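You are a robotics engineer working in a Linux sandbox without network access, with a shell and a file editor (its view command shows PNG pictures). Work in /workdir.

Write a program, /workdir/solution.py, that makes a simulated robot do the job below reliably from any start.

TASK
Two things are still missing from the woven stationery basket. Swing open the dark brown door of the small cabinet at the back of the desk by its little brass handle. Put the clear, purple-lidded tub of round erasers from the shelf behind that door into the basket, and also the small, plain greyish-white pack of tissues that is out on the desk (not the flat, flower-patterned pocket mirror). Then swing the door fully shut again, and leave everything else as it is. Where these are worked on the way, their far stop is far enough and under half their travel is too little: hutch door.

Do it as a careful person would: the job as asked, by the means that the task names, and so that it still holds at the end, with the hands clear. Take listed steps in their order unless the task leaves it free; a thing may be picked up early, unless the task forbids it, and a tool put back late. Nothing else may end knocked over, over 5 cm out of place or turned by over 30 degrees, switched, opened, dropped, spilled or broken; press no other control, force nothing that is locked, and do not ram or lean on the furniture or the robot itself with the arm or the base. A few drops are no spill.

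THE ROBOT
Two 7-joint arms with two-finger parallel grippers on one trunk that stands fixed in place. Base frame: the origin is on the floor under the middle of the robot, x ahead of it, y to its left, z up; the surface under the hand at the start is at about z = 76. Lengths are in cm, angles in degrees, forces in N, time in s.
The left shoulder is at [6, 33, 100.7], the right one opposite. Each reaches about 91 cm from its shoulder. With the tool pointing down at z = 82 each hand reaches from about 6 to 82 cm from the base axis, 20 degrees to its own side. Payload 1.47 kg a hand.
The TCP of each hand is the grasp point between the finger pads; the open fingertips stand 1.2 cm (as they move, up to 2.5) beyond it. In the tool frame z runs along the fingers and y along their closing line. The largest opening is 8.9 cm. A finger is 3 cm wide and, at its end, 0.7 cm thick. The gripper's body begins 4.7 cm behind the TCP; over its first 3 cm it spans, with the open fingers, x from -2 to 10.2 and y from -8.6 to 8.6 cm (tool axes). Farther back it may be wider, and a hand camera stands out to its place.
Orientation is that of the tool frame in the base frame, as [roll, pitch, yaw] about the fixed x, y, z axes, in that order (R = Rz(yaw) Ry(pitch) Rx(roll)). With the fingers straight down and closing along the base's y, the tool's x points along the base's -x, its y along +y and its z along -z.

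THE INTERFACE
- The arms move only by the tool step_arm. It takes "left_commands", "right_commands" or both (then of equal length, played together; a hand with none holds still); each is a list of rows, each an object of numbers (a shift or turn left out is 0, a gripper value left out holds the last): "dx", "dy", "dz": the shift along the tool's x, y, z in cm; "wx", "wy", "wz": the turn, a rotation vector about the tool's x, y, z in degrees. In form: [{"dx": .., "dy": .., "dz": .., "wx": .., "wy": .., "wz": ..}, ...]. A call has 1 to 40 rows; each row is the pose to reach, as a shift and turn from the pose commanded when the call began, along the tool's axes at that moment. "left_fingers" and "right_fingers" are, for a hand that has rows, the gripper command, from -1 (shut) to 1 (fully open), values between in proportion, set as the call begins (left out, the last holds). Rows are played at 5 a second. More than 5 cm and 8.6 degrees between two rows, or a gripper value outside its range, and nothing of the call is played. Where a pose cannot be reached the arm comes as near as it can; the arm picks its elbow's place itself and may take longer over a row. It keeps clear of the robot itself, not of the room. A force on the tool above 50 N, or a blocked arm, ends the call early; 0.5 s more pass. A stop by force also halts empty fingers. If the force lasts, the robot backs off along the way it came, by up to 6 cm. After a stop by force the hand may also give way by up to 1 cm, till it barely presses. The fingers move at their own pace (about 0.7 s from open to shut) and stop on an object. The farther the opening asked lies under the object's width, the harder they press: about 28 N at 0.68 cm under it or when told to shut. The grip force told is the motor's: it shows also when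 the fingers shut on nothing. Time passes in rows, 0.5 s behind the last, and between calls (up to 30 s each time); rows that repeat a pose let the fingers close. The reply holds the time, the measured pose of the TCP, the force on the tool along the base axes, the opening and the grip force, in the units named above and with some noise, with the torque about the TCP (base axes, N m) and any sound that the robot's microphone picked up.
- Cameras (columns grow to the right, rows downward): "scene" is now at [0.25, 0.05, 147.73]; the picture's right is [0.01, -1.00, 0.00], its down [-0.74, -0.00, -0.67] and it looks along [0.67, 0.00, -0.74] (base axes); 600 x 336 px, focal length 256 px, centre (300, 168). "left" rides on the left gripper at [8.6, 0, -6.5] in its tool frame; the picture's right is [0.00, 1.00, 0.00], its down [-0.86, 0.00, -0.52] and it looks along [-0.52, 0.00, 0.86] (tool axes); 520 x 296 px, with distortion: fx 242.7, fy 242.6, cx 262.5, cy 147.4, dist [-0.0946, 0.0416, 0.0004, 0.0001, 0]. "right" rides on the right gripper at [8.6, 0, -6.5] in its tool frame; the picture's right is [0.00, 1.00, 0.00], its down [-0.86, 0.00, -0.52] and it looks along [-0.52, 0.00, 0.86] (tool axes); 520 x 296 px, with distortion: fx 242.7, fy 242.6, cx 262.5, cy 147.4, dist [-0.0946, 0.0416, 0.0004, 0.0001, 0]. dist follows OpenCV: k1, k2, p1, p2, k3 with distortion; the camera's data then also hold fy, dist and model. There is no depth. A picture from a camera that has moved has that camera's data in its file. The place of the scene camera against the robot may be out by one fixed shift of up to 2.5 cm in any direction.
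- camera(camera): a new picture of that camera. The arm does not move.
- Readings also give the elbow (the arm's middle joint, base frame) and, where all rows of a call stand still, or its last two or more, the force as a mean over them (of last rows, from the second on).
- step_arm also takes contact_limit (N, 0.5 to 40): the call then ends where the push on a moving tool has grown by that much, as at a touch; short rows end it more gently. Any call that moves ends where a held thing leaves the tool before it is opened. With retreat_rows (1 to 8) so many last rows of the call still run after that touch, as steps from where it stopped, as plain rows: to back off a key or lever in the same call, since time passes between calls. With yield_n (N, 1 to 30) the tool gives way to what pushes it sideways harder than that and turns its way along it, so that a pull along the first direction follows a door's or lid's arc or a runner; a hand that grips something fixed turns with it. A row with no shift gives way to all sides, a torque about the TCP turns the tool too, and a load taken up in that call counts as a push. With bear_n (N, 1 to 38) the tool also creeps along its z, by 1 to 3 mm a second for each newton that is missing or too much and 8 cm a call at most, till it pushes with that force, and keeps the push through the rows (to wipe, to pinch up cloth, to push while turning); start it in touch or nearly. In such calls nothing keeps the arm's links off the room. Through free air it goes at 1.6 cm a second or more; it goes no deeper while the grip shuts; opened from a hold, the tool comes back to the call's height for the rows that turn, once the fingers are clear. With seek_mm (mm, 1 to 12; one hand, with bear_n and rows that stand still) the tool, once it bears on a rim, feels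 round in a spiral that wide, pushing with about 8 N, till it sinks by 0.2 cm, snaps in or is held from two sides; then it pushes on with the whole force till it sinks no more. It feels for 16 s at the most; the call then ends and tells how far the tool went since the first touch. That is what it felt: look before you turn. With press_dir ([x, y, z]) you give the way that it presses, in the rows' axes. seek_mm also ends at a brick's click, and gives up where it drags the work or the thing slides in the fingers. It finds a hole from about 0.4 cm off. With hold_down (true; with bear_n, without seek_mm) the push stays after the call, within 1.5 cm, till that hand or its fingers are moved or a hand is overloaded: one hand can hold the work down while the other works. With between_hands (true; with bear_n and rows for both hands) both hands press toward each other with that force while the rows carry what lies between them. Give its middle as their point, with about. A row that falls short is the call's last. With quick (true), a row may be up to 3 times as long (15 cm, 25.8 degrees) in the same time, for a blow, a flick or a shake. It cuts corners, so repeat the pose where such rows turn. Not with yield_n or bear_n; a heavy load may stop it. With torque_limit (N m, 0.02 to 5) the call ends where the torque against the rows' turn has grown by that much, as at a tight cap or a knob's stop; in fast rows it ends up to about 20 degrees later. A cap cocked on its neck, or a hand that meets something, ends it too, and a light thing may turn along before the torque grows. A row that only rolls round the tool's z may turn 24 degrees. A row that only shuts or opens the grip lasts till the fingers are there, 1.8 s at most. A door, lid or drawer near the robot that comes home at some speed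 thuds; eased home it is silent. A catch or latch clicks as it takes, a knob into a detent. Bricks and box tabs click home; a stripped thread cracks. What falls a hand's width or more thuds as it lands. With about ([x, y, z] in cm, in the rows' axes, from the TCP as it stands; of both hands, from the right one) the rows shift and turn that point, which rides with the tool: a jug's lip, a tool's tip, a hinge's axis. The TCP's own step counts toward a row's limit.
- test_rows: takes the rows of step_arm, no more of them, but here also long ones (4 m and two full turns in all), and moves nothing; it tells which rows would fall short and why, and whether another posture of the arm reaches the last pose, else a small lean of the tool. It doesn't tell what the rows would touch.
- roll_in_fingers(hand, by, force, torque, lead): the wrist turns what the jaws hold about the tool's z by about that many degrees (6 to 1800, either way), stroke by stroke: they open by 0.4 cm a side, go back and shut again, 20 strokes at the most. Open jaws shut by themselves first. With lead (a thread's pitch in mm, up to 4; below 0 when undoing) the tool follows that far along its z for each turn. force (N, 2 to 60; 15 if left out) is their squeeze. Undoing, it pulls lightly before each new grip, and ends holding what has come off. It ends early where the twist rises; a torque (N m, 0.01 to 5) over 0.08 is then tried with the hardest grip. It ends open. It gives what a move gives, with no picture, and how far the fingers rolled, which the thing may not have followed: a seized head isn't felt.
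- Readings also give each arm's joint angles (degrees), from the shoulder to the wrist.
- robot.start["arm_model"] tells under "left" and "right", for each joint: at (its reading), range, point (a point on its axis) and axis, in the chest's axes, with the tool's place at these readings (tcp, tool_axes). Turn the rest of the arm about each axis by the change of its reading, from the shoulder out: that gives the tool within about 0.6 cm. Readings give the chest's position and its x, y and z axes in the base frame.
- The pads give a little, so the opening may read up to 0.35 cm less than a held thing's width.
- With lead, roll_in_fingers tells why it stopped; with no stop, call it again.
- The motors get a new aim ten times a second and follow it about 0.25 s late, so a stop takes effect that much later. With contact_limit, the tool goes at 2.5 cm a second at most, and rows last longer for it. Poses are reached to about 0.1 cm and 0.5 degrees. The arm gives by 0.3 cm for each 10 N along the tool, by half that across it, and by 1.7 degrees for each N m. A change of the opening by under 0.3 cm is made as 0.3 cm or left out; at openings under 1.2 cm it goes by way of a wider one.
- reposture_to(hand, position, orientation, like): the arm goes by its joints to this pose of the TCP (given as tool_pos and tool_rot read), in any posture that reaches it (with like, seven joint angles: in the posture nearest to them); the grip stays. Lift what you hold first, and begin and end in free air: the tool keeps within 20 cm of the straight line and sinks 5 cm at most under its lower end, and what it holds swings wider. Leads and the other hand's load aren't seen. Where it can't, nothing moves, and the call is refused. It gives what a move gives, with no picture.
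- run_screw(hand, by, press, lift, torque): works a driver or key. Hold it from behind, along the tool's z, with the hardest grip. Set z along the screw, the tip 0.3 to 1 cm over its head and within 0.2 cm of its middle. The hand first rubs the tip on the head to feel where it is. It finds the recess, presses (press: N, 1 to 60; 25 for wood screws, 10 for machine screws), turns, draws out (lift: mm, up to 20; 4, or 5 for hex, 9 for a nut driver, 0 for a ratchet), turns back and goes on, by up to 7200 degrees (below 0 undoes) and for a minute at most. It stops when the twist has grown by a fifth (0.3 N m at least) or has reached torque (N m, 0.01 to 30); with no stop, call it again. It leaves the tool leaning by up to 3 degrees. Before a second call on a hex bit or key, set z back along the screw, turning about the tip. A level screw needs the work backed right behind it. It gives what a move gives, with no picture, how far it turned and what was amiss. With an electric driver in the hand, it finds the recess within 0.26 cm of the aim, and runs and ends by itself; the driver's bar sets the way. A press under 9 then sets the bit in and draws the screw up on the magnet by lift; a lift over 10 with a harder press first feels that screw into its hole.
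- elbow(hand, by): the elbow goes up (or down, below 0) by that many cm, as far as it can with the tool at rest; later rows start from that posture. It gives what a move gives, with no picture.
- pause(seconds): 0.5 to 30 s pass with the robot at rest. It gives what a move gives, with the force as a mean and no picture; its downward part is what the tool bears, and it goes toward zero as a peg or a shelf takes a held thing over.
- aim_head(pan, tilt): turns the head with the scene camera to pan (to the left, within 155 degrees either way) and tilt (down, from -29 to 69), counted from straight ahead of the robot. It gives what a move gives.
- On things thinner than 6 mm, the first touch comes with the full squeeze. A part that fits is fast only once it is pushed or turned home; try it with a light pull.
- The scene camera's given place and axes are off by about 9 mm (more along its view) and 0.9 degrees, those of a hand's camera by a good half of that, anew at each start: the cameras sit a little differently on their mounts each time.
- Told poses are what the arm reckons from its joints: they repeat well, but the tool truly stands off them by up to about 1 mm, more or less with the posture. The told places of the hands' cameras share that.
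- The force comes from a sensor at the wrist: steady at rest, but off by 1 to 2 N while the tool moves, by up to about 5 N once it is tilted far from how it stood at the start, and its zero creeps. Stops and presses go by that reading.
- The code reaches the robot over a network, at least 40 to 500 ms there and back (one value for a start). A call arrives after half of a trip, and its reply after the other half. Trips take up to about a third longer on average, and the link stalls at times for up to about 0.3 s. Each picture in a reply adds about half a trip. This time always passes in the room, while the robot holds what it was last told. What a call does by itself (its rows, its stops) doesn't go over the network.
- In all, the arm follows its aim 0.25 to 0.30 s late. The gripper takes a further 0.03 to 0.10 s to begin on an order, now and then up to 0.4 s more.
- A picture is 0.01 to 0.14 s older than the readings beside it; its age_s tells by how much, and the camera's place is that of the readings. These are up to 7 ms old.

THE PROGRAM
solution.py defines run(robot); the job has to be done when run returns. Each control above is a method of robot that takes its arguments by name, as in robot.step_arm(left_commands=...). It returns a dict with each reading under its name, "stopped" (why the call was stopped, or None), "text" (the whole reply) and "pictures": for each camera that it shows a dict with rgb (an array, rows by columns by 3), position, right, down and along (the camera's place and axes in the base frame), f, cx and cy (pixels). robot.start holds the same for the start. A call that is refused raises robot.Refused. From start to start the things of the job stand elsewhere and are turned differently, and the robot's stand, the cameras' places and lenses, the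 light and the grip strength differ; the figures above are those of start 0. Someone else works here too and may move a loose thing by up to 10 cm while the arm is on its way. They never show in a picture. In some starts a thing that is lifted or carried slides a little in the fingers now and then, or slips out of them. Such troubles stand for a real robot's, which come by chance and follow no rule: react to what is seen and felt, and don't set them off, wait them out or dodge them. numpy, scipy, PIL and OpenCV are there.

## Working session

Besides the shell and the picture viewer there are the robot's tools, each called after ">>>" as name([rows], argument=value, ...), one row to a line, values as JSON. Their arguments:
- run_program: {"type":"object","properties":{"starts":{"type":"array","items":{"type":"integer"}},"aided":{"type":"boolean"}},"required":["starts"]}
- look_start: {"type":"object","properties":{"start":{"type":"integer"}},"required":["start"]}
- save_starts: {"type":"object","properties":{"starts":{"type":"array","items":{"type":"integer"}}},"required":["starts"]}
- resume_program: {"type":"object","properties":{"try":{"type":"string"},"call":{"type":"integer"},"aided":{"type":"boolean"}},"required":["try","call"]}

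Start 0 reads:
clock: 0.0
left_tool_pos: [31.87, 22.77, 121.06]
left_tool_rot: [-179.9, 0.0, -180.0]
left_force: [0.0, 0.0, 0.0]
left_moment: [0.0, 0.0, 0.0]
left_grip_width: 8.87
left_gripper_force: 0.0
left_joint angles: [62.7, -35.2, -22.3, 103.6, -13.3, 108.9, -140.3]
left_elbow: [1.8, 45.4, 127.39]
right_tool_pos: [31.33, -6.82, 128.39]
right_tool_rot: [-180.0, 0.0, 180.0]
right_force: [0.0, 0.0, 0.0]
right_moment: [0.0, 0.0, 0.0]
right_grip_width: 8.87
right_gripper_force: 0.1
right_joint angles: [45.6, -6.2, 0.3, 68.8, 0.0, 117.5, -134.1]
right_elbow: [7.4, -31.5, 130.4]
chest position: [-0.0, -0.0, 100.69]
chest axes: [[1.0, 0.0, 0.0], [0.0, 1.0, 0.0], [0.0, 0.0, 1.0]]
head pan, tilt: [0.3, 47.7]
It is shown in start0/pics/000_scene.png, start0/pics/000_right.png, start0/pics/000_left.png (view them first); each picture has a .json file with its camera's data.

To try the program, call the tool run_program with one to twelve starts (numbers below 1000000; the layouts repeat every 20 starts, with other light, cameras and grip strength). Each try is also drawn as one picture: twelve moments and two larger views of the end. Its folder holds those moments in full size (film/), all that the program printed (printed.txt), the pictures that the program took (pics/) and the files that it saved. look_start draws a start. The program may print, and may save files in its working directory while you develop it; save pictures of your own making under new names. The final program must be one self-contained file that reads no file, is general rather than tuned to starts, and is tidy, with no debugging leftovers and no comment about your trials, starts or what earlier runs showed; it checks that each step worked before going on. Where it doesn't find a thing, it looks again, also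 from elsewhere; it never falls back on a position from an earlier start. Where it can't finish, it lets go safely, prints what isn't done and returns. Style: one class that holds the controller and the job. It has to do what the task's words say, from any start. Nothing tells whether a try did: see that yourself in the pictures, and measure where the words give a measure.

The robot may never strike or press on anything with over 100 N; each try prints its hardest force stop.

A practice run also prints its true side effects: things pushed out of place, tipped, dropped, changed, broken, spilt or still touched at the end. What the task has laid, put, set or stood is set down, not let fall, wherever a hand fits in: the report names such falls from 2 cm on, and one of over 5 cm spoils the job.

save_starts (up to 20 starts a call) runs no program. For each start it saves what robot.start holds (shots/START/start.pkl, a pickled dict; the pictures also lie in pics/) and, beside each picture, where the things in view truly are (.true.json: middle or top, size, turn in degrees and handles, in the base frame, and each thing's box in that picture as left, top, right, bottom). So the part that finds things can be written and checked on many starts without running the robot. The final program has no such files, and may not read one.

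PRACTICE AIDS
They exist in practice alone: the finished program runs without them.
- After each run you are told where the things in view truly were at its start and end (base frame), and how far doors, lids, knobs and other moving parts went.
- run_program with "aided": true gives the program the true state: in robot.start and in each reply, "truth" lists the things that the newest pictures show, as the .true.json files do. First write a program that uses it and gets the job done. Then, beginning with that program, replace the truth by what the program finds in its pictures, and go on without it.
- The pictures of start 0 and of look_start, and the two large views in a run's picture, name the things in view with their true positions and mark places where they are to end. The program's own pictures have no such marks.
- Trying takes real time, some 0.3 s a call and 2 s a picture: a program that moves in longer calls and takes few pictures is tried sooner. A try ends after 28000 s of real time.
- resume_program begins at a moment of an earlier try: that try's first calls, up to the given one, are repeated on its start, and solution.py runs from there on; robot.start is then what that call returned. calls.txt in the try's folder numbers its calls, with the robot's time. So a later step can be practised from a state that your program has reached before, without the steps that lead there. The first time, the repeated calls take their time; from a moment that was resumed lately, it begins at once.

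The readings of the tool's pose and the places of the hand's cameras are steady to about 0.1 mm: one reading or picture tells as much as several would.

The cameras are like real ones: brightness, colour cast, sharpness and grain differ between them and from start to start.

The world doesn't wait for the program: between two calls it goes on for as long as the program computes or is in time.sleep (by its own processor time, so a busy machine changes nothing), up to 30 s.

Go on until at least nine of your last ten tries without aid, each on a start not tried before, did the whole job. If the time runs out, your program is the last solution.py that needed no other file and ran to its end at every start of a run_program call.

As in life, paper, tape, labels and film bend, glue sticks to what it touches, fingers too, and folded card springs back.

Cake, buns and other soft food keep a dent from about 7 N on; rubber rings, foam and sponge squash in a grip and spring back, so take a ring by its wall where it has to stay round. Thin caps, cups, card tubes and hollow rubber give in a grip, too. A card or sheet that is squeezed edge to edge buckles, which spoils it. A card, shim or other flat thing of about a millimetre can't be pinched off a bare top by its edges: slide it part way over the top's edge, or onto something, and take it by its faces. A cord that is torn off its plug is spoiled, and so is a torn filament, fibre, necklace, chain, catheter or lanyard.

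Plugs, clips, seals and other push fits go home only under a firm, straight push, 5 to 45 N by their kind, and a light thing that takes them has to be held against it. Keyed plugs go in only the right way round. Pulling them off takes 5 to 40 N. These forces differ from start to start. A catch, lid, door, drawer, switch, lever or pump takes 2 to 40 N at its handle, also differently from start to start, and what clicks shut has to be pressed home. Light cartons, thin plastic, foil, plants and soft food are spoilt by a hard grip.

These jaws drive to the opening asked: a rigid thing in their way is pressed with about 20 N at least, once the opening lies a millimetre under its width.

```bash
cd /workdir; ls -laR . | head -60; cat start0/pics/*.json; nproc; free -g; python3 -c "import numpy, scipy, cv2, PIL; print(numpy.__version__, scipy.__version__, cv2.__version__, PIL.__version__)"; pip list 2>/dev/null
```

```text
.:
total 16
drwxr-xr-x  4 agent agent 4096 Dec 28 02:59 .
drwxr-xr-x 22 root  root  4096 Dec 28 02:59 ..
drwxr-xr-x  2 agent agent 4096 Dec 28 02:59 pics
drwxr-xr-x  3 agent agent 4096 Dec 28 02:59 start0

./pics:
total 8
drwxr-xr-x 2 agent agent 4096 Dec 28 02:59 .
drwxr-xr-x 4 agent agent 4096 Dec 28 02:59 ..

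./start0:
total 12
drwxr-xr-x 3 agent agent 4096 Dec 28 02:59 .
drwxr-xr-x 4 agent agent 4096 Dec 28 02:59 ..
drwxr-xr-x 2 agent agent 4096 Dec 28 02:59 pics

./start0/pics:
total 756
drwxr-xr-x 2 agent agent   4096 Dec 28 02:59 .
drwxr-xr-x 3 agent agent   4096 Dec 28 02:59 ..
-rw-r--r-- 1 agent agent    273 Jan  1  1970 000_left.json
-rw-r--r-- 1 agent agent 219045 Jan  1  1970 000_left.png
-rw-r--r-- 1 agent agent    272 Jan  1  1970 000_right.json
-rw-r--r-- 1 agent agent 235954 Jan  1  1970 000_right.png
-rw-r--r-- 1 agent agent    191 Jan  1  1970 000_scene.json
-rw-r--r-- 1 agent agent 293864 Jan  1  1970 000_scene.png
{"position": [23.23, 22.74, 127.53], "right": [-0.0003, 1.0, -0.0023], "down": [0.8568, 0.0014, 0.5156], "along": [0.5156, -0.0019, -0.8568], "f": 242.7, "cx": 262.5, "cy": 147.4, "fy": 242.6, "dist": [-0.0946, 0.0416, 0.0004, 0.0001, 0], "model": "radial", "age_s": 0.126}{"position": [22.69, -6.87, 134.85], "right": [-0.0003, 1.0, -0.0015], "down": [0.8569, 0.001, 0.5156], "along": [0.5156, -0.0012, -0.8569], "f": 242.7, "cx": 262.5, "cy": 147.4, "fy": 242.6, "dist": [-0.0946, 0.0416, 0.0004, 0.0001, 0], "model": "radial", "age_s": 0.118}{"position": [0.25, 0.05, 147.73], "right": [0.0051, -1.0, 0.0], "down": [-0.7395, -0.0038, -0.6731], "along": [0.6731, 0.0034, -0.7395], "f": 256.2, "cx": 300.0, "cy": 168.0, "age_s": 0.127}2
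               total        used        free      shared  buff/cache   available
Mem:               3           0           3           0           0           3
Swap:              0           0           0
2.3.5 1.16.1 4.12.0 12.3.0
```

View /workdir/start0/pics/000_scene.png

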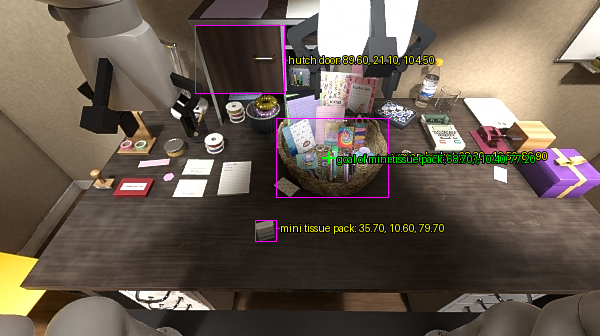

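View /workdir/start0/pics/000_right.png

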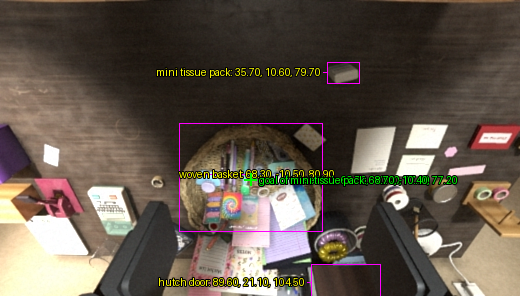

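View /workdir/start0/pics/000_left.png

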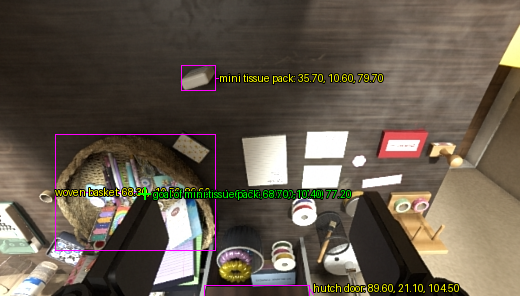

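>>> save_starts(starts=[0,1,2,3,4,5,6,7,8,9,10,11,12,13,14,15,16,17,18,19])

```text
shots/0: start.pkl, pics/000_scene.true.json, pics/000_right.true.json, pics/000_left.true.json
shots/1: start.pkl, pics/000_scene.true.json, pics/000_right.true.json, pics/000_left.true.json
shots/2: start.pkl, pics/000_scene.true.json, pics/000_right.true.json, pics/000_left.true.json
shots/3: start.pkl, pics/000_scene.true.json, pics/000_right.true.json, pics/000_left.true.json
shots/4: start.pkl, pics/000_scene.true.json, pics/000_right.true.json, pics/000_left.true.json
shots/5: start.pkl, pics/000_scene.true.json, pics/000_right.true.json, pics/000_left.true.json
shots/6: start.pkl, pics/000_scene.true.json, pics/000_right.true.json, pics/000_left.true.json
shots/7: start.pkl, pics/000_scene.true.json, pics/000_right.true.json, pics/000_left.true.json
shots/8: start.pkl, pics/000_scene.true.json, pics/000_right.true.json, pics/000_left.true.json
shots/9: start.pkl, pics/000_scene.true.json, pics/000_right.true.json, pics/000_left.true.json
shots/10: start.pkl, pics/000_scene.true.json, pics/000_right.true.json, pics/000_left.true.json
shots/11: start.pkl, pics/000_scene.true.json, pics/000_right.true.json, pics/000_left.true.json
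shots/12: start.pkl, pics/000_scene.true.json, pics/000_right.true.json, pics/000_left.true.json
shots/13: start.pkl, pics/000_scene.true.json, pics/000_right.true.json, pics/000_left.true.json
shots/14: start.pkl, pics/000_scene.true.json, pics/000_right.true.json, pics/000_left.true.json
shots/15: start.pkl, pics/000_scene.true.json, pics/000_right.true.json, pics/000_left.true.json
shots/16: start.pkl, pics/000_scene.true.json, pics/000_right.true.json, pics/000_left.true.json
shots/17: start.pkl, pics/000_scene.true.json, pics/000_right.true.json, pics/000_left.true.json
shots/18: start.pkl, pics/000_scene.true.json, pics/000_right.true.json, pics/000_left.true.json
shots/19: start.pkl, pics/000_scene.true.json, pics/000_right.true.json, pics/000_left.true.json
```

```bash
cd /workdir; ls shots/0 shots/0/pics; cat shots/0/pics/*.true.json; python3 -c "
import pickle
s=pickle.load(open('shots/0/start.pkl','rb'))
for k,v in s.items():
    if k=='pictures':
        for c,p in v.items(): print(c,{a:(b if a!='rgb' else b.shape) for a,b in p.items()})
    else: print(k,':',v)
"
```

```text
shots/0:
pics
start.pkl

shots/0/pics:
000_left.json
000_left.png
000_left.true.json
000_right.json
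000_right.png
000_right.true.json
000_scene.json
000_scene.png
000_scene.true.json
{"time_s": 0.0, "things": [{"name": "hutch door", "centre": [89.6, 21.1, 104.5], "handles": [[86.1, 13.5, 107.0]], "moves": "turns", "axis": [0.0, 0.0, -1.0], "pivot": [88.9, 34.8, 97.0], "now": 0.0, "shut_open": [0.0, 100.0], "box": [204, 285, 309, 300]}, {"name": "woven basket", "centre": [68.3, -10.5, 80.9], "size": [41.1, 39.3, 9.8], "yaw": -90.0, "tilt": 0, "foot_top_z": [76.0, 85.8], "handles": [[79.8, -28.2, 85.2], [78.5, 8.3, 84.2]], "box": [55, 134, 215, 250]}, {"name": "mini tissue pack", "centre": [35.7, 10.6, 79.7], "size": [5.2, 2.2, 7.5], "yaw": -75.0, "tilt": 0, "foot_top_z": [76.0, 83.5], "box": [181, 65, 215, 90]}]}{"time_s": 0.0, "things": [{"name": "hutch door", "centre": [89.6, 21.1, 104.5], "handles": [[86.1, 13.5, 107.0]], "moves": "turns", "axis": [0.0, 0.0, -1.0], "pivot": [88.9, 34.8, 97.0], "now": 0.0, "shut_open": [0.0, 100.0], "box": [311, 264, 380, 300]}, {"name": "woven basket", "centre": [68.3, -10.5, 80.9], "size": [41.1, 39.3, 9.8], "yaw": -90.0, "tilt": 0, "foot_top_z": [76.0, 85.8], "handles": [[79.8, -28.2, 85.2], [78.5, 8.3, 84.2]], "box": [179, 123, 322, 231]}, {"name": "mini tissue pack", "centre": [35.7, 10.6, 79.7], "size": [5.2, 2.2, 7.5], "yaw": -75.0, "tilt": 0, "foot_top_z": [76.0, 83.5], "box": [327, 62, 359, 83]}]}{"time_s": 0.0, "things": [{"name": "hutch door", "centre": [89.6, 21.1, 104.5], "handles": [[86.1, 13.5, 107.0]], "moves": "turns", "axis": [0.0, 0.0, -1.0], "pivot": [88.9, 34.8, 97.0], "now": 0.0, "shut_open": [0.0, 100.0], "box": [195, 25, 284, 93]}, {"name": "woven basket", "centre": [68.3, -10.5, 80.9], "size": [41.1, 39.3, 9.8], "yaw": -90.0, "tilt": 0, "foot_top_z": [76.0, 85.8], "handles": [[79.8, -28.2, 85.2], [78.5, 8.3, 84.2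]], "box": [276, 118, 388, 197]}, {"name": "mini tissue pack", "centre": [35.7, 10.6, 79.7], "size": [5.2, 2.2, 7.5], "yaw": -75.0, "tilt": 0, "foot_top_z": [76.0, 83.5], "box": [255, 220, 276, 241]}]}stopped : None
text : clock: 0.0
left_tool_pos: [31.87, 22.77, 121.06]
left_tool_rot: [-179.9, 0.0, -180.0]
left_force: [0.0, 0.0, 0.0]
left_moment: [0.0, 0.0, 0.0]
left_grip_width: 8.87
left_gripper_force: 0.0
left_joint angles: [62.7, -35.2, -22.3, 103.6, -13.3, 108.9, -140.3]
left_elbow: [1.8, 45.4, 127.39]
right_tool_pos: [31.33, -6.82, 128.39]
right_tool_rot: [-180.0, 0.0, 180.0]
right_force: [0.0, 0.0, 0.0]
right_moment: [0.0, 0.0, 0.0]
right_grip_width: 8.87
right_gripper_force: 0.1
right_joint angles: [45.6, -6.2, 0.3, 68.8, 0.0, 117.5, -134.1]
right_elbow: [7.4, -31.5, 130.4]
chest position: [-0.0, -0.0, 100.69]
chest axes: [[1.0, 0.0, 0.0], [0.0, 1.0, 0.0], [0.0, 0.0, 1.0]]
head pan, tilt: [0.3, 47.7]
clock : 0.0
left_tool_pos : [31.87, 22.77, 121.06]
left_tool_rot : [-179.9, 0.0, -180.0]
left_force : [0.0, 0.0, 0.0]
left_moment : [0.0, 0.0, 0.0]
left_grip_width : 8.87
left_gripper_force : 0.0
left_joint angles : [62.7, -35.2, -22.3, 103.6, -13.3, 108.9, -140.3]
left_elbow : [1.8, 45.4, 127.39]
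right_tool_pos : [31.33, -6.82, 128.39]
right_tool_rot : [-180.0, 0.0, 180.0]
right_force : [0.0, 0.0, 0.0]
right_moment : [0.0, 0.0, 0.0]
right_grip_width : 8.87
right_gripper_force : 0.1
right_joint angles : [45.6, -6.2, 0.3, 68.8, 0.0, 117.5, -134.1]
right_elbow : [7.4, -31.5, 130.4]
chest position : [-0.0, -0.0, 100.69]
chest axes : [[1.0, 0.0, 0.0], [0.0, 1.0, 0.0], [0.0, 0.0, 1.0]]
head pan, tilt : [0.3, 47.7]
scene {'position': array([2.5000e-01, 5.0000e-02, 1.4773e+02]), 'right': array([ 0.0051, -1.    ,  0.    ]), 'down': array([-0.7395, -0.0038, -0.6731]), 'along': array([ 0.6731,  0.0034, -0.7395]), 'f': 256.2, 'cx': 300.0, 'cy': 168.0, 'age_s': 0.127, 'rgb': (336, 600, 3)}
right {'position': array([ 22.69,  -6.87, 134.85]), 'right': array([-3.0e-04,  1.0e+00, -1.5e-03]), 'down': array([0.8569, 0.001 , 0.5156]), 'along': array([ 0.5156, -0.0012, -0.8569]), 'f': 242.7, 'cx': 262.5, 'cy': 147.4, 'fy': 242.6, 'dist': array([-0.0946,  0.0416,  0.0004,  0.0001,  0.    ]), 'model': 'radial', 'age_s': 0.118, 'rgb': (296, 520, 3)}
left {'position': array([ 23.23,  22.74, 127.53]), 'right': array([-3.0e-04,  1.0e+00, -2.3e-03]), 'down': array([0.8568, 0.0014, 0.5156]), 'along': array([ 0.5156, -0.0019, -0.8568]), 'f': 242.7, 'cx': 262.5, 'cy': 147.4, 'fy': 242.6, 'dist': array([-0.0946,  0.0416,  0.0004,  0.0001,  0.    ]), 'model': 'radial', 'age_s': 0.126, 'rgb': (296, 520, 3)}
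arm_model : {'left': {'at': [62.66, -35.18, -22.32, 103.62, -13.29, 108.94, -140.27], 'range': [[-175.0, 175.0], [-116.0, 118.0], [-175.0, 175.0], [-3.0, 181.0], [-175.0, 175.0], [-95.0, 178.0], [-175.0, 175.0]], 'point': [[6.0, 33.0, 0.0], [6.0, 33.0, 0.0], [-1.75, 48.0, 23.95], [1.84, 45.39, 26.75], [26.02, 27.65, 45.02], [26.02, 27.65, 45.02], [31.86, 22.78, 35.33]], 'axis': [[0.0, 0.0, -1.0], [0.8883, 0.4592, 0.0], [0.2646, -0.5119, -0.8173], [0.6793, 0.7005, -0.2188], [-0.7276, 0.6038, -0.3255], [0.639, 0.7692, -0.0016], [0.0002, 0.0018, 1.0]], 'slides': [False, False, False, False, False, False, False], 'tcp': [31.86, 22.75, 20.35], 'tool_axes': [[-1.0, -0.0002, 0.0002], [-0.0002, 1.0, -0.0018], [-0.0002, -0.0018, -1.0]]}, 'right': {'at': [45.65, -6.24, 0.29, 68.78, 0.01, 117.5, -134.06], 'range': [[-175.0, 175.0], [-116.0, 118.0], [-175.0, 175.0], [-3.0, 181.0], [-175.0, 175.0], [-95.0, 178.0], [-175.0, 175.0]], 'point': [[6.0, -33.0, 0.0], [6.0, -33.0, 0.0], [3.77, -35.28, 29.13], [7.4, -31.53, 29.7], [26.04, -12.25, 52.37], [26.04, -12.25, 52.37], [31.33, -6.8, 42.66]], 'axis': [[0.0, 0.0, 1.0], [-0.715, 0.6991, 0.0], [-0.076, -0.0777, 0.9941], [-0.7185, 0.6955, -0.0005], [0.6169, 0.6378, 0.4612], [-0.7186, 0.6954, -0.0004], [-0.0001, -0.0007, -1.0]], 'slides': [False, False, False, False, False, False, False], 'tcp': [31.33, -6.81, 27.68], 'tool_axes': [[-1.0, 0.0001, 0.0001], [0.0001, 1.0, -0.0007], [-0.0001, -0.0007, -1.0]]}}
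```

```bash
cd /workdir; cat > summ.py <<'E'
import pickle, json, numpy as np, cv2
for i in range(20):
    s=pickle.load(open(f'shots/{i}/start.pkl','rb'))
    th={}
    for c in ['scene','left','right']:
        for t in json.load(open(f'shots/{i}/pics/000_{c}.true.json'))['things']:
            th[t['name']]=t
    print(i,'L',s['left_tool_pos'],s['left_tool_rot'],'R',s['right_tool_pos'],s['right_tool_rot'],'head',s['head pan, tilt'],s['chest position'], s['pictures']['scene']['f'],s['pictures']['left']['f'])
    for n,t in th.items():
        print('    ',{k:v for k,v in t.items() if k not in('box','moves','axis','shut_open')})
ims=[cv2.imread(f'shots/{i}/pics/000_scene.png') for i in range(20)]
for k in range(0,20,6):
    g=ims[k:k+6]
    while len(g)<6: g.append(np.zeros_like(ims[0]))
    cv2.imwrite(f'pics/sheet{k}.png',np.vstack([np.hstack(g[j:j+2]) for j in (0,2,4)]))
E
python3 summ.py
```

```text
0 L [31.87, 22.77, 121.06] [-179.9, 0.0, -180.0] R [31.33, -6.82, 128.39] [-180.0, 0.0, 180.0] head [0.3, 47.7] [-0.0, -0.0, 100.69] 256.2 242.7
     {'name': 'hutch door', 'centre': [89.6, 21.1, 104.5], 'handles': [[86.1, 13.5, 107.0]], 'pivot': [88.9, 34.8, 97.0], 'now': 0.0}
     {'name': 'woven basket', 'centre': [68.3, -10.5, 80.9], 'size': [41.1, 39.3, 9.8], 'yaw': -90.0, 'tilt': 0, 'foot_top_z': [76.0, 85.8], 'handles': [[79.8, -28.2, 85.2], [78.5, 8.3, 84.2]]}
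     {'name': 'mini tissue pack', 'centre': [35.7, 10.6, 79.7], 'size': [5.2, 2.2, 7.5], 'yaw': -75.0, 'tilt': 0, 'foot_top_z': [76.0, 83.5]}
1 L [35.1, 17.27, 124.96] [-179.9, 0.0, 179.8] R [29.14, -13.31, 129.36] [-180.0, 0.1, -180.0] head [0.4, 40.8] [-0.02, 0.01, 100.72] 266.2 242.7
     {'name': 'hutch door', 'centre': [89.6, 11.0, 104.5], 'handles': [[86.1, 3.5, 107.0]], 'pivot': [88.9, 24.8, 97.0], 'now': 0.0}
     {'name': 'woven basket', 'centre': [68.3, -20.6, 80.9], 'size': [41.1, 39.3, 9.8], 'yaw': -90.0, 'tilt': 0, 'foot_top_z': [76.0, 85.8], 'handles': [[79.8, -38.2, 85.2], [78.5, -1.7, 84.2]]}
     {'name': 'mini tissue pack', 'centre': [42.4, -0.1, 79.7], 'size': [5.2, 2.2, 7.5], 'yaw': 3.0, 'tilt': 0, 'foot_top_z': [76.0, 83.5]}
2 L [29.43, 12.59, 127.22] [-179.9, 0.1, 180.0] R [31.11, -7.74, 128.6] [-179.9, -0.1, 179.9] head [-10.6, 45.0] [-0.01, 0.0, 100.69] 237.1 242.7
     {'name': 'hutch door', 'centre': [89.6, 11.0, 104.5], 'handles': [[86.1, 3.5, 107.0]], 'pivot': [88.9, 24.8, 97.0], 'now': 0.0}
     {'name': 'woven basket', 'centre': [68.3, -20.6, 80.9], 'size': [41.1, 39.3, 9.8], 'yaw': -90.0, 'tilt': 0, 'foot_top_z': [76.0, 85.8], 'handles': [[79.8, -38.2, 85.2], [78.5, -1.7, 84.2]]}
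     {'name': 'mini tissue pack', 'centre': [35.1, -0.5, 79.7], 'size': [5.2, 2.2, 7.5], 'yaw': -116.0, 'tilt': 0, 'foot_top_z': [76.0, 83.5]}
3 L [33.9, 19.69, 127.89] [-179.8, 0.0, -179.8] R [31.5, -5.86, 125.93] [-180.0, 0.0, -180.0] head [4.7, 47.8] [0.01, -0.0, 100.7] 261.7 242.7
     {'name': 'hutch door', 'centre': [89.6, 21.1, 104.5], 'handles': [[86.1, 13.5, 107.0]], 'pivot': [88.9, 34.8, 97.0], 'now': 0.0}
     {'name': 'woven basket', 'centre': [68.3, -10.5, 80.9], 'size': [41.1, 39.3, 9.8], 'yaw': -90.0, 'tilt': 0, 'foot_top_z': [76.0, 85.8], 'handles': [[79.8, -28.2, 85.2], [78.5, 8.3, 84.2]]}
     {'name': 'mini tissue pack', 'centre': [30.9, 11.7, 79.7], 'size': [5.2, 2.2, 7.5], 'yaw': -103.0, 'tilt': 0, 'foot_top_z': [76.0, 83.5]}
4 L [30.39, 24.67, 124.42] [-180.0, 0.0, -179.9] R [31.57, -5.77, 124.14] [179.9, 0.0, 179.9] head [-13.9, 53.6] [-0.01, 0.01, 100.7] 205.8 242.7
     {'name': 'hutch door', 'centre': [89.6, 21.1, 104.5], 'handles': [[86.1, 13.5, 107.0]], 'pivot': [88.9, 34.8, 97.0], 'now': 0.0}
     {'name': 'woven basket', 'centre': [68.3, -10.5, 80.9], 'size': [41.1, 39.3, 9.8], 'yaw': -90.0, 'tilt': 0, 'foot_top_z': [76.0, 85.8], 'handles': [[79.8, -28.2, 85.2], [78.5, 8.3, 84.2]]}
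     {'name': 'mini tissue pack', 'centre': [38.2, 8.8, 79.7], 'size': [5.2, 2.2, 7.5], 'yaw': 109.0, 'tilt': 0, 'foot_top_z': [76.0, 83.5]}
5 L [29.77, 25.45, 126.79] [-180.0, 0.0, 179.9] R [38.67, -5.75, 121.69] [-179.9, -0.1, -179.9] head [2.4, 45.2] [-0.01, 0.01, 100.71] 262.1 242.7
     {'name': 'hutch door', 'centre': [89.6, 26.0, 104.5], 'handles': [[86.1, 18.5, 107.0]], 'pivot': [88.9, 39.8, 97.0], 'now': 0.0}
     {'name': 'woven basket', 'centre': [68.3, -5.6, 80.9], 'size': [41.1, 39.3, 9.8], 'yaw': -90.0, 'tilt': 0, 'foot_top_z': [76.0, 85.8], 'handles': [[79.8, -23.2, 85.2], [78.5, 13.3, 84.2]]}
     {'name': 'mini tissue pack', 'centre': [36.2, 14.0, 79.7], 'size': [5.2, 2.2, 7.5], 'yaw': -48.0, 'tilt': 0, 'foot_top_z': [76.0, 83.5]}
6 L [32.13, 22.41, 125.63] [-180.0, 0.0, 180.0] R [31.86, -3.09, 117.93] [180.0, 0.0, 180.0] head [3.3, 45.2] [0.0, -0.0, 100.7] 235.5 242.7
     {'name': 'hutch door', 'centre': [89.6, 21.1, 104.5], 'handles': [[86.1, 13.5, 107.0]], 'pivot': [88.9, 34.8, 97.0], 'now': 0.0}
     {'name': 'woven basket', 'centre': [68.3, -10.5, 80.9], 'size': [41.1, 39.3, 9.8], 'yaw': -90.0, 'tilt': 0, 'foot_top_z': [76.0, 85.8], 'handles': [[79.8, -28.2, 85.2], [78.5, 8.3, 84.2]]}
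     {'name': 'mini tissue pack', 'centre': [34.5, 11.4, 79.7], 'size': [5.2, 2.2, 7.5], 'yaw': 40.0, 'tilt': 0, 'foot_top_z': [76.0, 83.5]}
7 L [33.47, 20.28, 121.12] [180.0, 0.1, 179.9] R [38.55, -6.85, 120.12] [-180.0, 0.0, -179.9] head [2.0, 42.8] [0.0, 0.01, 100.69] 248.3 242.7
     {'name': 'hutch door', 'centre': [89.6, 21.1, 104.5], 'handles': [[86.1, 13.5, 107.0]], 'pivot': [88.9, 34.8, 97.0], 'now': 0.0}
     {'name': 'woven basket', 'centre': [68.3, -10.5, 80.9], 'size': [41.1, 39.3, 9.8], 'yaw': -90.0, 'tilt': 0, 'foot_top_z': [76.0, 85.8], 'handles': [[79.8, -28.2, 85.2], [78.5, 8.3, 84.2]]}
     {'name': 'mini tissue pack', 'centre': [31.0, 9.3, 79.7], 'size': [5.2, 2.2, 7.5], 'yaw': -107.0, 'tilt': 0, 'foot_top_z': [76.0, 83.5]}
8 L [31.01, 23.96, 120.38] [-180.0, 0.0, -180.0] R [38.23, -8.51, 120.72] [-180.0, 0.1, -180.0] head [12.3, 45.2] [0.02, 0.02, 100.71] 220.5 242.7
     {'name': 'hutch door', 'centre': [89.6, 21.0, 104.5], 'handles': [[86.1, 13.5, 107.0]], 'pivot': [88.9, 34.8, 97.0], 'now': 0.0}
     {'name': 'woven basket', 'centre': [68.3, -10.6, 80.9], 'size': [41.1, 39.3, 9.8], 'yaw': -90.0, 'tilt': 0, 'foot_top_z': [76.0, 85.8], 'handles': [[79.8, -28.2, 85.2], [78.5, 8.3, 84.2]]}
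     {'name': 'mini tissue pack', 'centre': [38.1, 11.0, 79.7], 'size': [5.2, 2.2, 7.5], 'yaw': 110.0, 'tilt': 0, 'foot_top_z': [76.0, 83.5]}
9 L [31.98, 2.31, 117.98] [180.0, 0.1, -180.0] R [29.6, -25.61, 129.99] [180.0, 0.1, -179.9] head [-34.5, 42.4] [0.01, -0.0, 100.7] 261.1 242.7
     {'name': 'hutch door', 'centre': [89.6, -8.9, 104.5], 'handles': [[86.1, -16.5, 107.0]], 'pivot': [88.9, 4.8, 97.0], 'now': 0.0}
     {'name': 'woven basket', 'centre': [68.3, -40.5, 80.9], 'size': [41.1, 39.3, 9.8], 'yaw': -90.0, 'tilt': 0, 'foot_top_z': [76.0, 85.8], 'handles': [[79.8, -58.2, 85.2], [78.5, -21.7, 84.2]]}
     {'name': 'mini tissue pack', 'centre': [41.5, -20.3, 79.7], 'size': [5.2, 2.2, 7.5], 'yaw': -159.0, 'tilt': 0, 'foot_top_z': [76.0, 83.5]}
10 L [33.5, 20.27, 123.7] [180.0, 0.0, 180.0] R [38.41, -7.75, 117.96] [180.0, 0.0, 179.9] head [-4.0, 42.1] [0.0, 0.01, 100.7] 243.4 242.7
     {'name': 'hutch door', 'centre': [89.6, 21.0, 104.5], 'handles': [[86.1, 13.5, 107.0]], 'pivot': [88.9, 34.8, 97.0], 'now': 0.0}
     {'name': 'woven basket', 'centre': [68.3, -10.6, 80.9], 'size': [41.1, 39.3, 9.8], 'yaw': -90.0, 'tilt': 0, 'foot_top_z': [76.0, 85.8], 'handles': [[79.8, -28.2, 85.2], [78.5, 8.3, 84.2]]}
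     {'name': 'mini tissue pack', 'centre': [36.0, 9.3, 79.7], 'size': [5.2, 2.2, 7.5], 'yaw': -171.0, 'tilt': 0, 'foot_top_z': [76.0, 83.5]}
     {'name': 'grey floral bag clip lever', 'centre': [57.0, -3.2, 78.1], 'pivot': [56.9, -3.3, 78.0], 'now': -0.0}
     {'name': 'lemon print bag clip lever', 'centre': [57.7, -6.8, 78.1], 'pivot': [57.6, -6.9, 78.0], 'now': -0.0}
11 L [31.68, 23.03, 127.64] [-180.0, 0.0, -180.0] R [31.64, -5.08, 124.26] [180.0, 0.0, -180.0] head [-1.4, 46.9] [0.0, -0.0, 100.7] 218.5 242.7
     {'name': 'hutch door', 'centre': [89.6, 21.1, 104.5], 'handles': [[86.1, 13.5, 107.0]], 'pivot': [88.9, 34.8, 97.0], 'now': 0.0}
     {'name': 'woven basket', 'centre': [68.3, -10.5, 80.9], 'size': [41.1, 39.3, 9.8], 'yaw': -90.0, 'tilt': 0, 'foot_top_z': [76.0, 85.8], 'handles': [[79.8, -28.2, 85.2], [78.5, 8.3, 84.2]]}
     {'name': 'mini tissue pack', 'centre': [30.4, 10.4, 79.7], 'size': [5.2, 2.2, 7.5], 'yaw': 166.0, 'tilt': 0, 'foot_top_z': [76.0, 83.5]}
12 L [28.55, 14.5, 127.56] [179.9, -0.1, 179.8] R [36.28, -14.77, 125.87] [180.0, 0.0, 180.0] head [3.6, 48.3] [0.01, 0.01, 100.7] 250.5 242.7
     {'name': 'hutch door', 'centre': [89.6, 11.0, 104.5], 'handles': [[86.1, 3.5, 107.0]], 'pivot': [88.9, 24.8, 97.0], 'now': 0.0}
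     {'name': 'woven basket', 'centre': [68.3, -20.6, 80.9], 'size': [41.1, 39.3, 9.8], 'yaw': -90.0, 'tilt': 0, 'foot_top_z': [76.0, 85.8], 'handles': [[79.8, -38.2, 85.2], [78.5, -1.7, 84.2]]}
     {'name': 'mini tissue pack', 'centre': [39.3, 1.7, 79.7], 'size': [5.2, 2.2, 7.5], 'yaw': -18.0, 'tilt': 0, 'foot_top_z': [76.0, 83.5]}
13 L [28.06, 15.44, 128.67] [180.0, 0.1, 179.9] R [31.29, -6.93, 126.12] [180.0, 0.0, 180.0] head [5.6, 48.8] [-0.0, -0.0, 100.69] 225.6 242.7
     {'name': 'hutch door', 'centre': [89.6, 21.0, 104.5], 'handles': [[86.1, 13.5, 107.0]], 'pivot': [88.9, 34.8, 97.0], 'now': 0.0}
     {'name': 'woven basket', 'centre': [68.3, -10.6, 80.9], 'size': [41.1, 39.3, 9.8], 'yaw': -90.0, 'tilt': 0, 'foot_top_z': [76.0, 85.8], 'handles': [[79.8, -28.2, 85.2], [78.5, 8.3, 84.2]]}
     {'name': 'mini tissue pack', 'centre': [44.7, 10.6, 79.7], 'size': [5.2, 2.2, 7.5], 'yaw': 145.0, 'tilt': 0, 'foot_top_z': [76.0, 83.5]}
14 L [30.63, 24.37, 125.79] [-179.9, 0.0, -180.0] R [30.99, -8.13, 129.21] [180.0, 0.0, -180.0] head [-5.5, 50.3] [-0.0, 0.01, 100.7] 200.7 242.7
     {'name': 'hutch door', 'centre': [89.6, 26.1, 104.5], 'handles': [[86.1, 18.5, 107.0]], 'pivot': [88.9, 39.8, 97.0], 'now': 0.0}
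     {'name': 'woven basket', 'centre': [68.3, -5.5, 80.9], 'size': [41.1, 39.3, 9.8], 'yaw': -90.0, 'tilt': 0, 'foot_top_z': [76.0, 85.8], 'handles': [[79.8, -23.2, 85.2], [78.5, 13.3, 84.2]]}
     {'name': 'mini tissue pack', 'centre': [36.0, 15.4, 79.7], 'size': [5.2, 2.2, 7.5], 'yaw': -137.0, 'tilt': 0, 'foot_top_z': [76.0, 83.5]}
15 L [31.92, 22.5, 124.1] [179.9, 0.1, 179.8] R [31.91, -2.45, 117.98] [179.9, 0.0, -180.0] head [11.8, 47.5] [0.02, -0.0, 100.69] 262.2 242.7
     {'name': 'hutch door', 'centre': [89.6, 26.0, 104.5], 'handles': [[86.1, 18.5, 107.0]], 'pivot': [88.9, 39.8, 97.0], 'now': 0.0}
     {'name': 'woven basket', 'centre': [68.3, -5.6, 80.9], 'size': [41.1, 39.3, 9.8], 'yaw': -90.0, 'tilt': 0, 'foot_top_z': [76.0, 85.8], 'handles': [[79.8, -23.2, 85.2], [78.5, 13.3, 84.2]]}
     {'name': 'mini tissue pack', 'centre': [38.0, 16.6, 79.7], 'size': [5.2, 2.2, 7.5], 'yaw': -177.0, 'tilt': 0, 'foot_top_z': [76.0, 83.5]}
16 L [31.96, 2.06, 117.96] [180.0, 0.1, -180.0] R [31.9, -22.73, 127.61] [180.0, 0.0, 180.0] head [-8.2, 46.0] [-0.01, 0.01, 100.73] 237.8 242.7
     {'name': 'hutch door', 'centre': [89.6, -8.9, 104.5], 'handles': [[86.1, -16.5, 107.0]], 'pivot': [88.9, 4.8, 97.0], 'now': 0.0}
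     {'name': 'woven basket', 'centre': [68.3, -40.5, 80.9], 'size': [41.1, 39.3, 9.8], 'yaw': -90.0, 'tilt': 0, 'foot_top_z': [76.0, 85.8], 'handles': [[79.8, -58.2, 85.2], [78.5, -21.7, 84.2]]}
     {'name': 'mini tissue pack', 'centre': [34.7, -18.7, 79.7], 'size': [5.2, 2.2, 7.5], 'yaw': -128.0, 'tilt': 0, 'foot_top_z': [76.0, 83.5]}
17 L [27.7, 16.2, 129.22] [179.8, 0.1, 179.9] R [31.89, -3.15, 117.92] [-180.0, 0.0, -179.9] head [-0.3, 46.4] [-0.0, 0.0, 100.69] 260.5 242.7
     {'name': 'hutch door', 'centre': [89.6, 21.0, 104.5], 'handles': [[86.1, 13.5, 107.0]], 'pivot': [88.9, 34.8, 97.0], 'now': 0.0}
     {'name': 'woven basket', 'centre': [68.3, -10.6, 80.9], 'size': [41.1, 39.3, 9.8], 'yaw': -90.0, 'tilt': 0, 'foot_top_z': [76.0, 85.8], 'handles': [[79.8, -28.2, 85.2], [78.5, 8.3, 84.2]]}
     {'name': 'mini tissue pack', 'centre': [36.5, 10.7, 79.7], 'size': [5.2, 2.2, 7.5], 'yaw': -28.0, 'tilt': 0, 'foot_top_z': [76.0, 83.5]}
18 L [29.73, 25.47, 129.27] [180.0, 0.0, 180.0] R [31.64, -5.11, 124.7] [179.9, 0.0, 179.9] head [8.7, 47.1] [0.0, 0.01, 100.71] 256.8 242.7
     {'name': 'hutch door', 'centre': [89.6, 26.1, 104.5], 'handles': [[86.1, 18.5, 107.0]], 'pivot': [88.9, 39.8, 97.0], 'now': 0.0}
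     {'name': 'woven basket', 'centre': [68.3, -5.5, 80.9], 'size': [41.1, 39.3, 9.8], 'yaw': -90.0, 'tilt': 0, 'foot_top_z': [76.0, 85.8], 'handles': [[79.8, -23.2, 85.2], [78.5, 13.3, 84.2]]}
     {'name': 'mini tissue pack', 'centre': [40.4, 13.4, 79.7], 'size': [5.2, 2.2, 7.5], 'yaw': 15.0, 'tilt': 0, 'foot_top_z': [76.0, 83.5]}
19 L [32.83, 21.44, 123.26] [-180.0, 0.0, -179.9] R [38.61, -6.8, 120.98] [-180.0, 0.0, -180.0] head [-7.7, 49.2] [0.01, -0.0, 100.7] 262.5 242.7
     {'name': 'hutch door', 'centre': [89.6, 16.1, 104.5], 'handles': [[86.1, 8.5, 107.0]], 'pivot': [88.9, 29.8, 97.0], 'now': 0.0}
     {'name': 'woven basket', 'centre': [68.3, -15.5, 80.9], 'size': [41.1, 39.3, 9.8], 'yaw': -90.0, 'tilt': 0, 'foot_top_z': [76.0, 85.8], 'handles': [[79.8, -33.2, 85.2], [78.5, 3.3, 84.2]]}
     {'name': 'mini tissue pack', 'centre': [30.1, 3.9, 79.7], 'size': [5.2, 2.2, 7.5], 'yaw': 172.0, 'tilt': 0, 'foot_top_z': [76.0, 83.5]}
```

View /workdir/pics/sheet0.png

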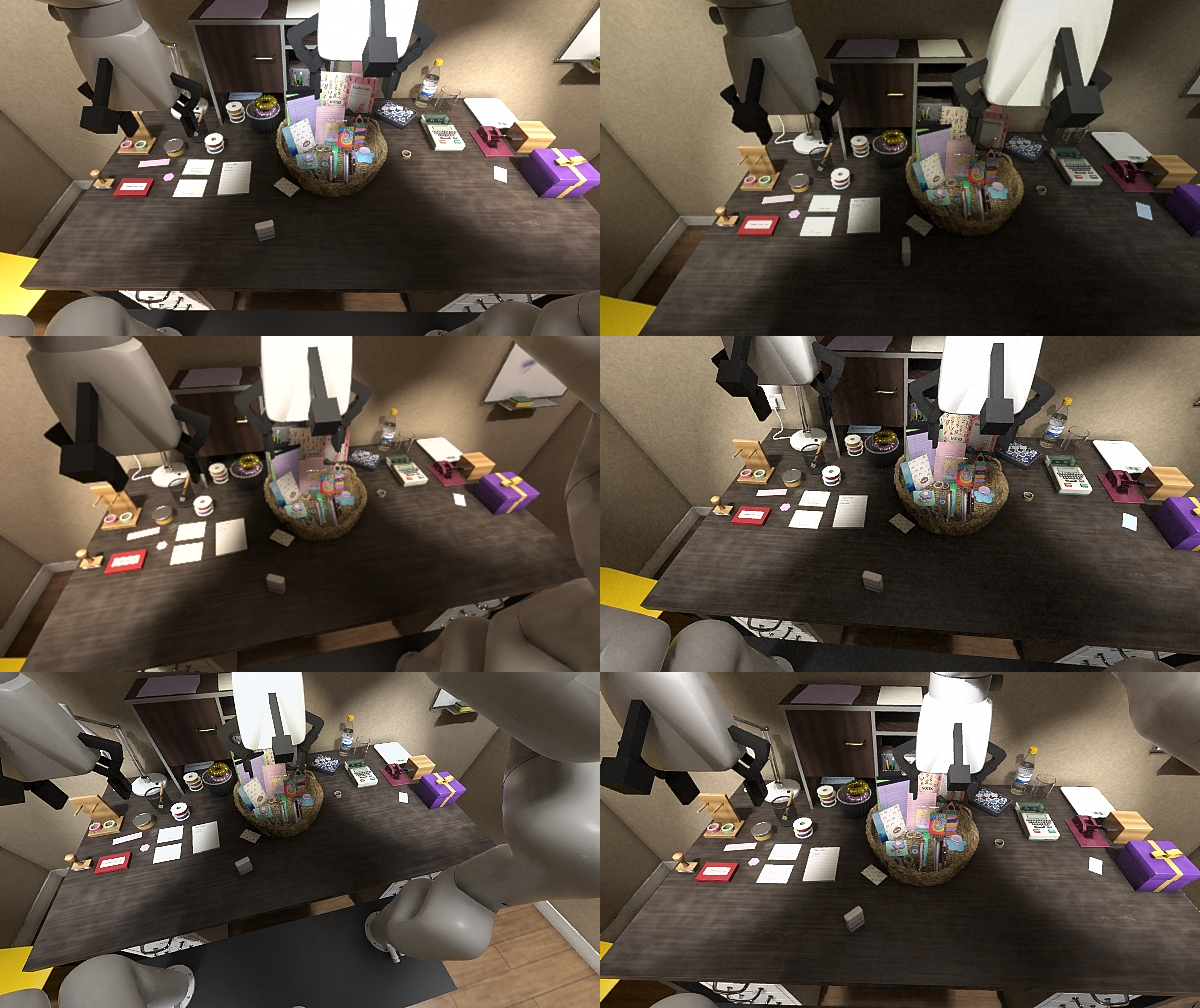

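View /workdir/pics/sheet6.png

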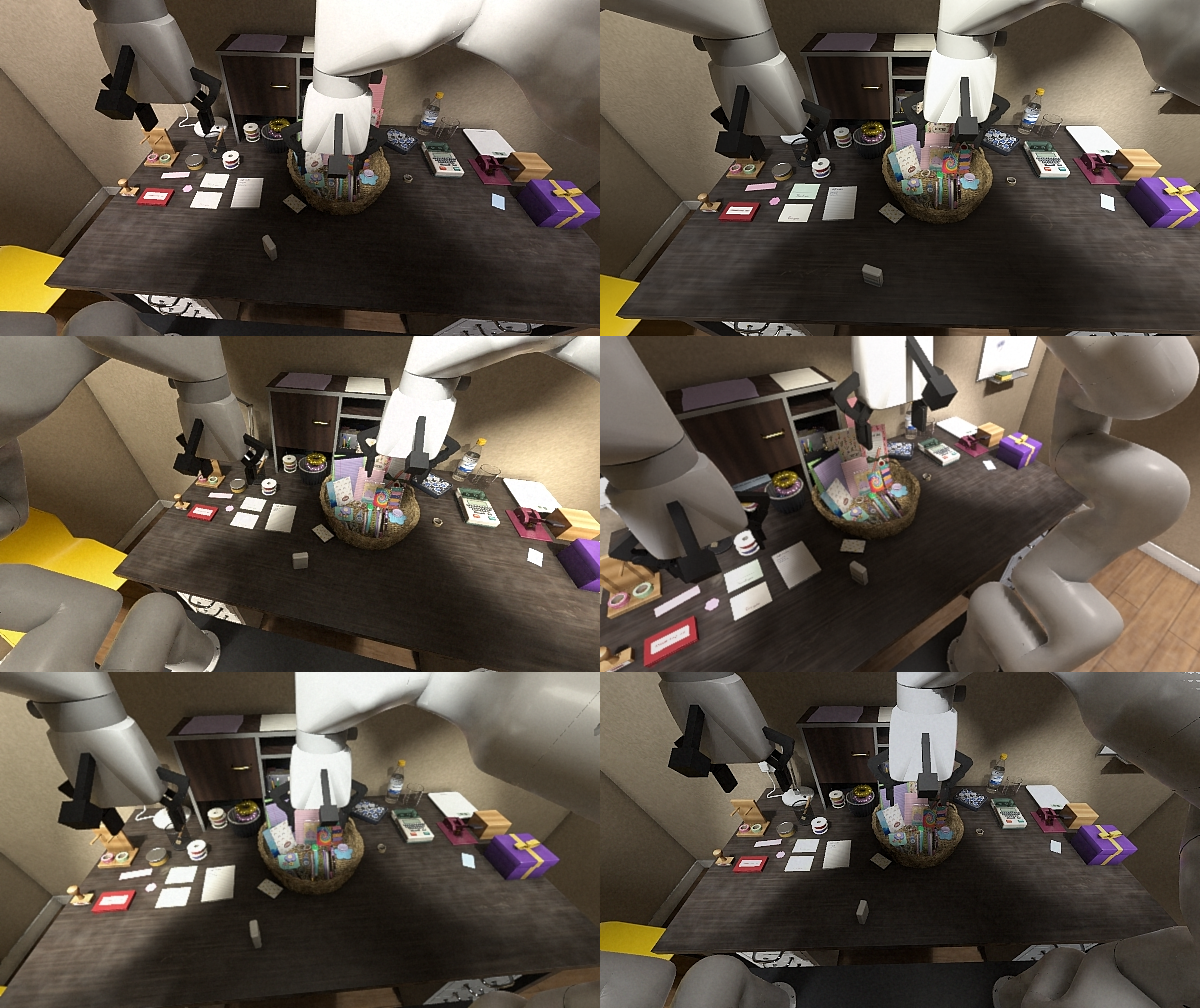

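View /workdir/pics/sheet12.png

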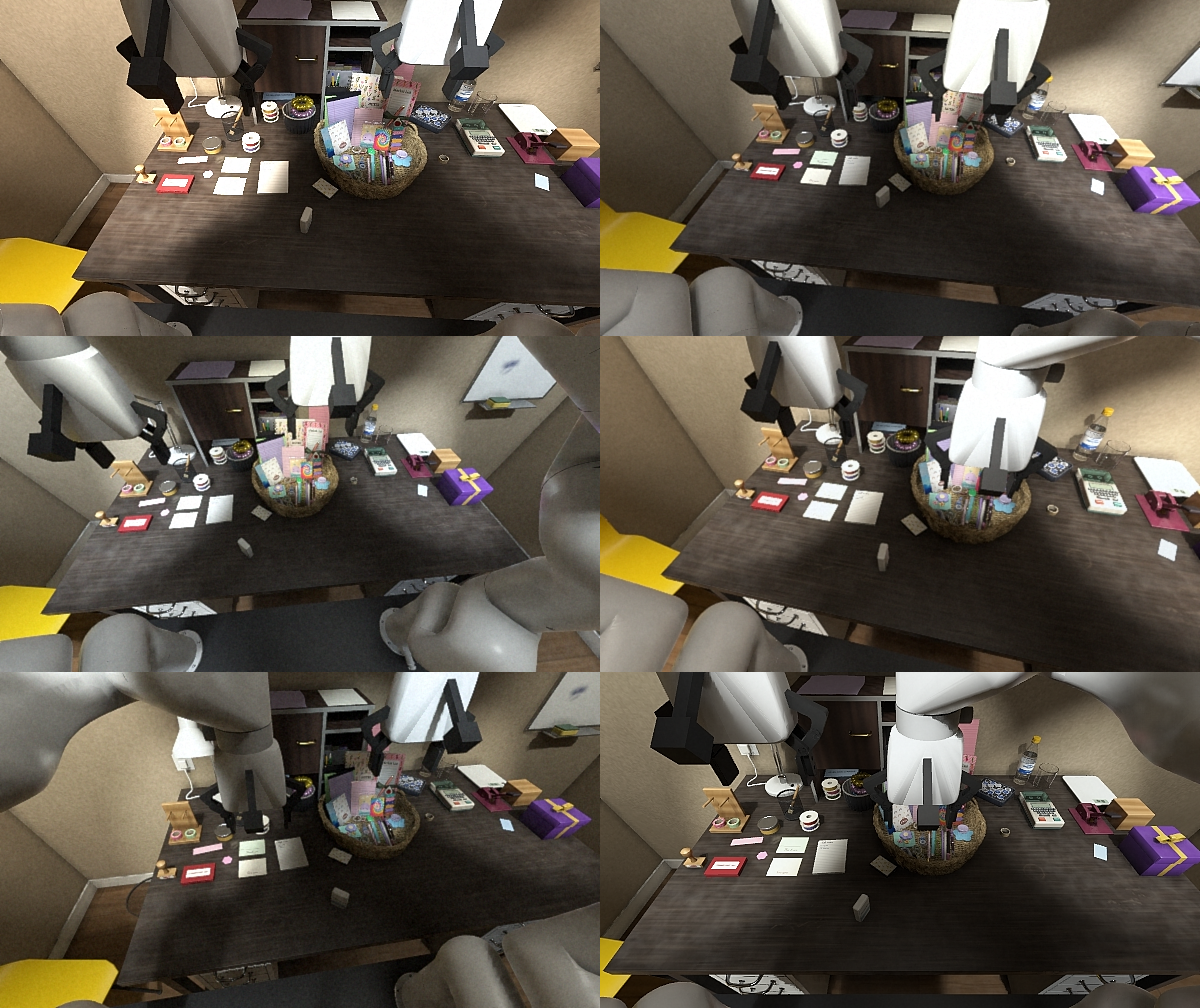

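>>> look_start(start=9)

```text
clock: 0.0
left_tool_pos: [31.98, 2.31, 117.98]
left_tool_rot: [180.0, 0.1, -180.0]
left_force: [0.0, 0.0, 0.0]
left_moment: [0.0, 0.0, 0.0]
left_grip_width: 8.88
left_gripper_force: 0.0
left_joint angles: [21.1, -12.0, 24.0, 93.2, 4.9, 97.8, -134.7]
left_elbow: [3.9, 31.5, 130.4]
right_tool_pos: [29.6, -25.61, 129.99]
right_tool_rot: [180.0, 0.1, -179.9]
right_force: [0.0, 0.0, 0.0]
right_moment: [0.0, 0.0, 0.0]
right_grip_width: 8.88
right_gripper_force: 0.0
right_joint angles: [77.1, -31.8, -26.9, 80.5, -17.4, 127.1, -137.0]
right_elbow: [5.7, -44.71, 128.1]
chest position: [0.01, -0.0, 100.7]
chest axes: [[1.0, 0.0, 0.0], [0.0, 1.0, 0.0], [0.0, 0.0, 1.0]]
head pan, tilt: [-34.5, 42.4]
pictures: runs/002_start9/pics/000_scene.png, runs/002_start9/pics/000_right.png, runs/002_start9/pics/000_left.png
```

```bash
cd /workdir; python3 -c "
import cv2
a=cv2.imread('shots/0/pics/000_scene.png')[0:220,150:450]
b=cv2.imread('shots/0/pics/000_right.png')[100:296,130:430]
cv2.imwrite('pics/z.png',cv2.vconcat([cv2.resize(a,None,fx=3,fy=3,interpolation=cv2.INTER_CUBIC),cv2.resize(b,None,fx=3,fy=3,interpolation=cv2.INTER_CUBIC)]))
"
```

```text
(no output)
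```

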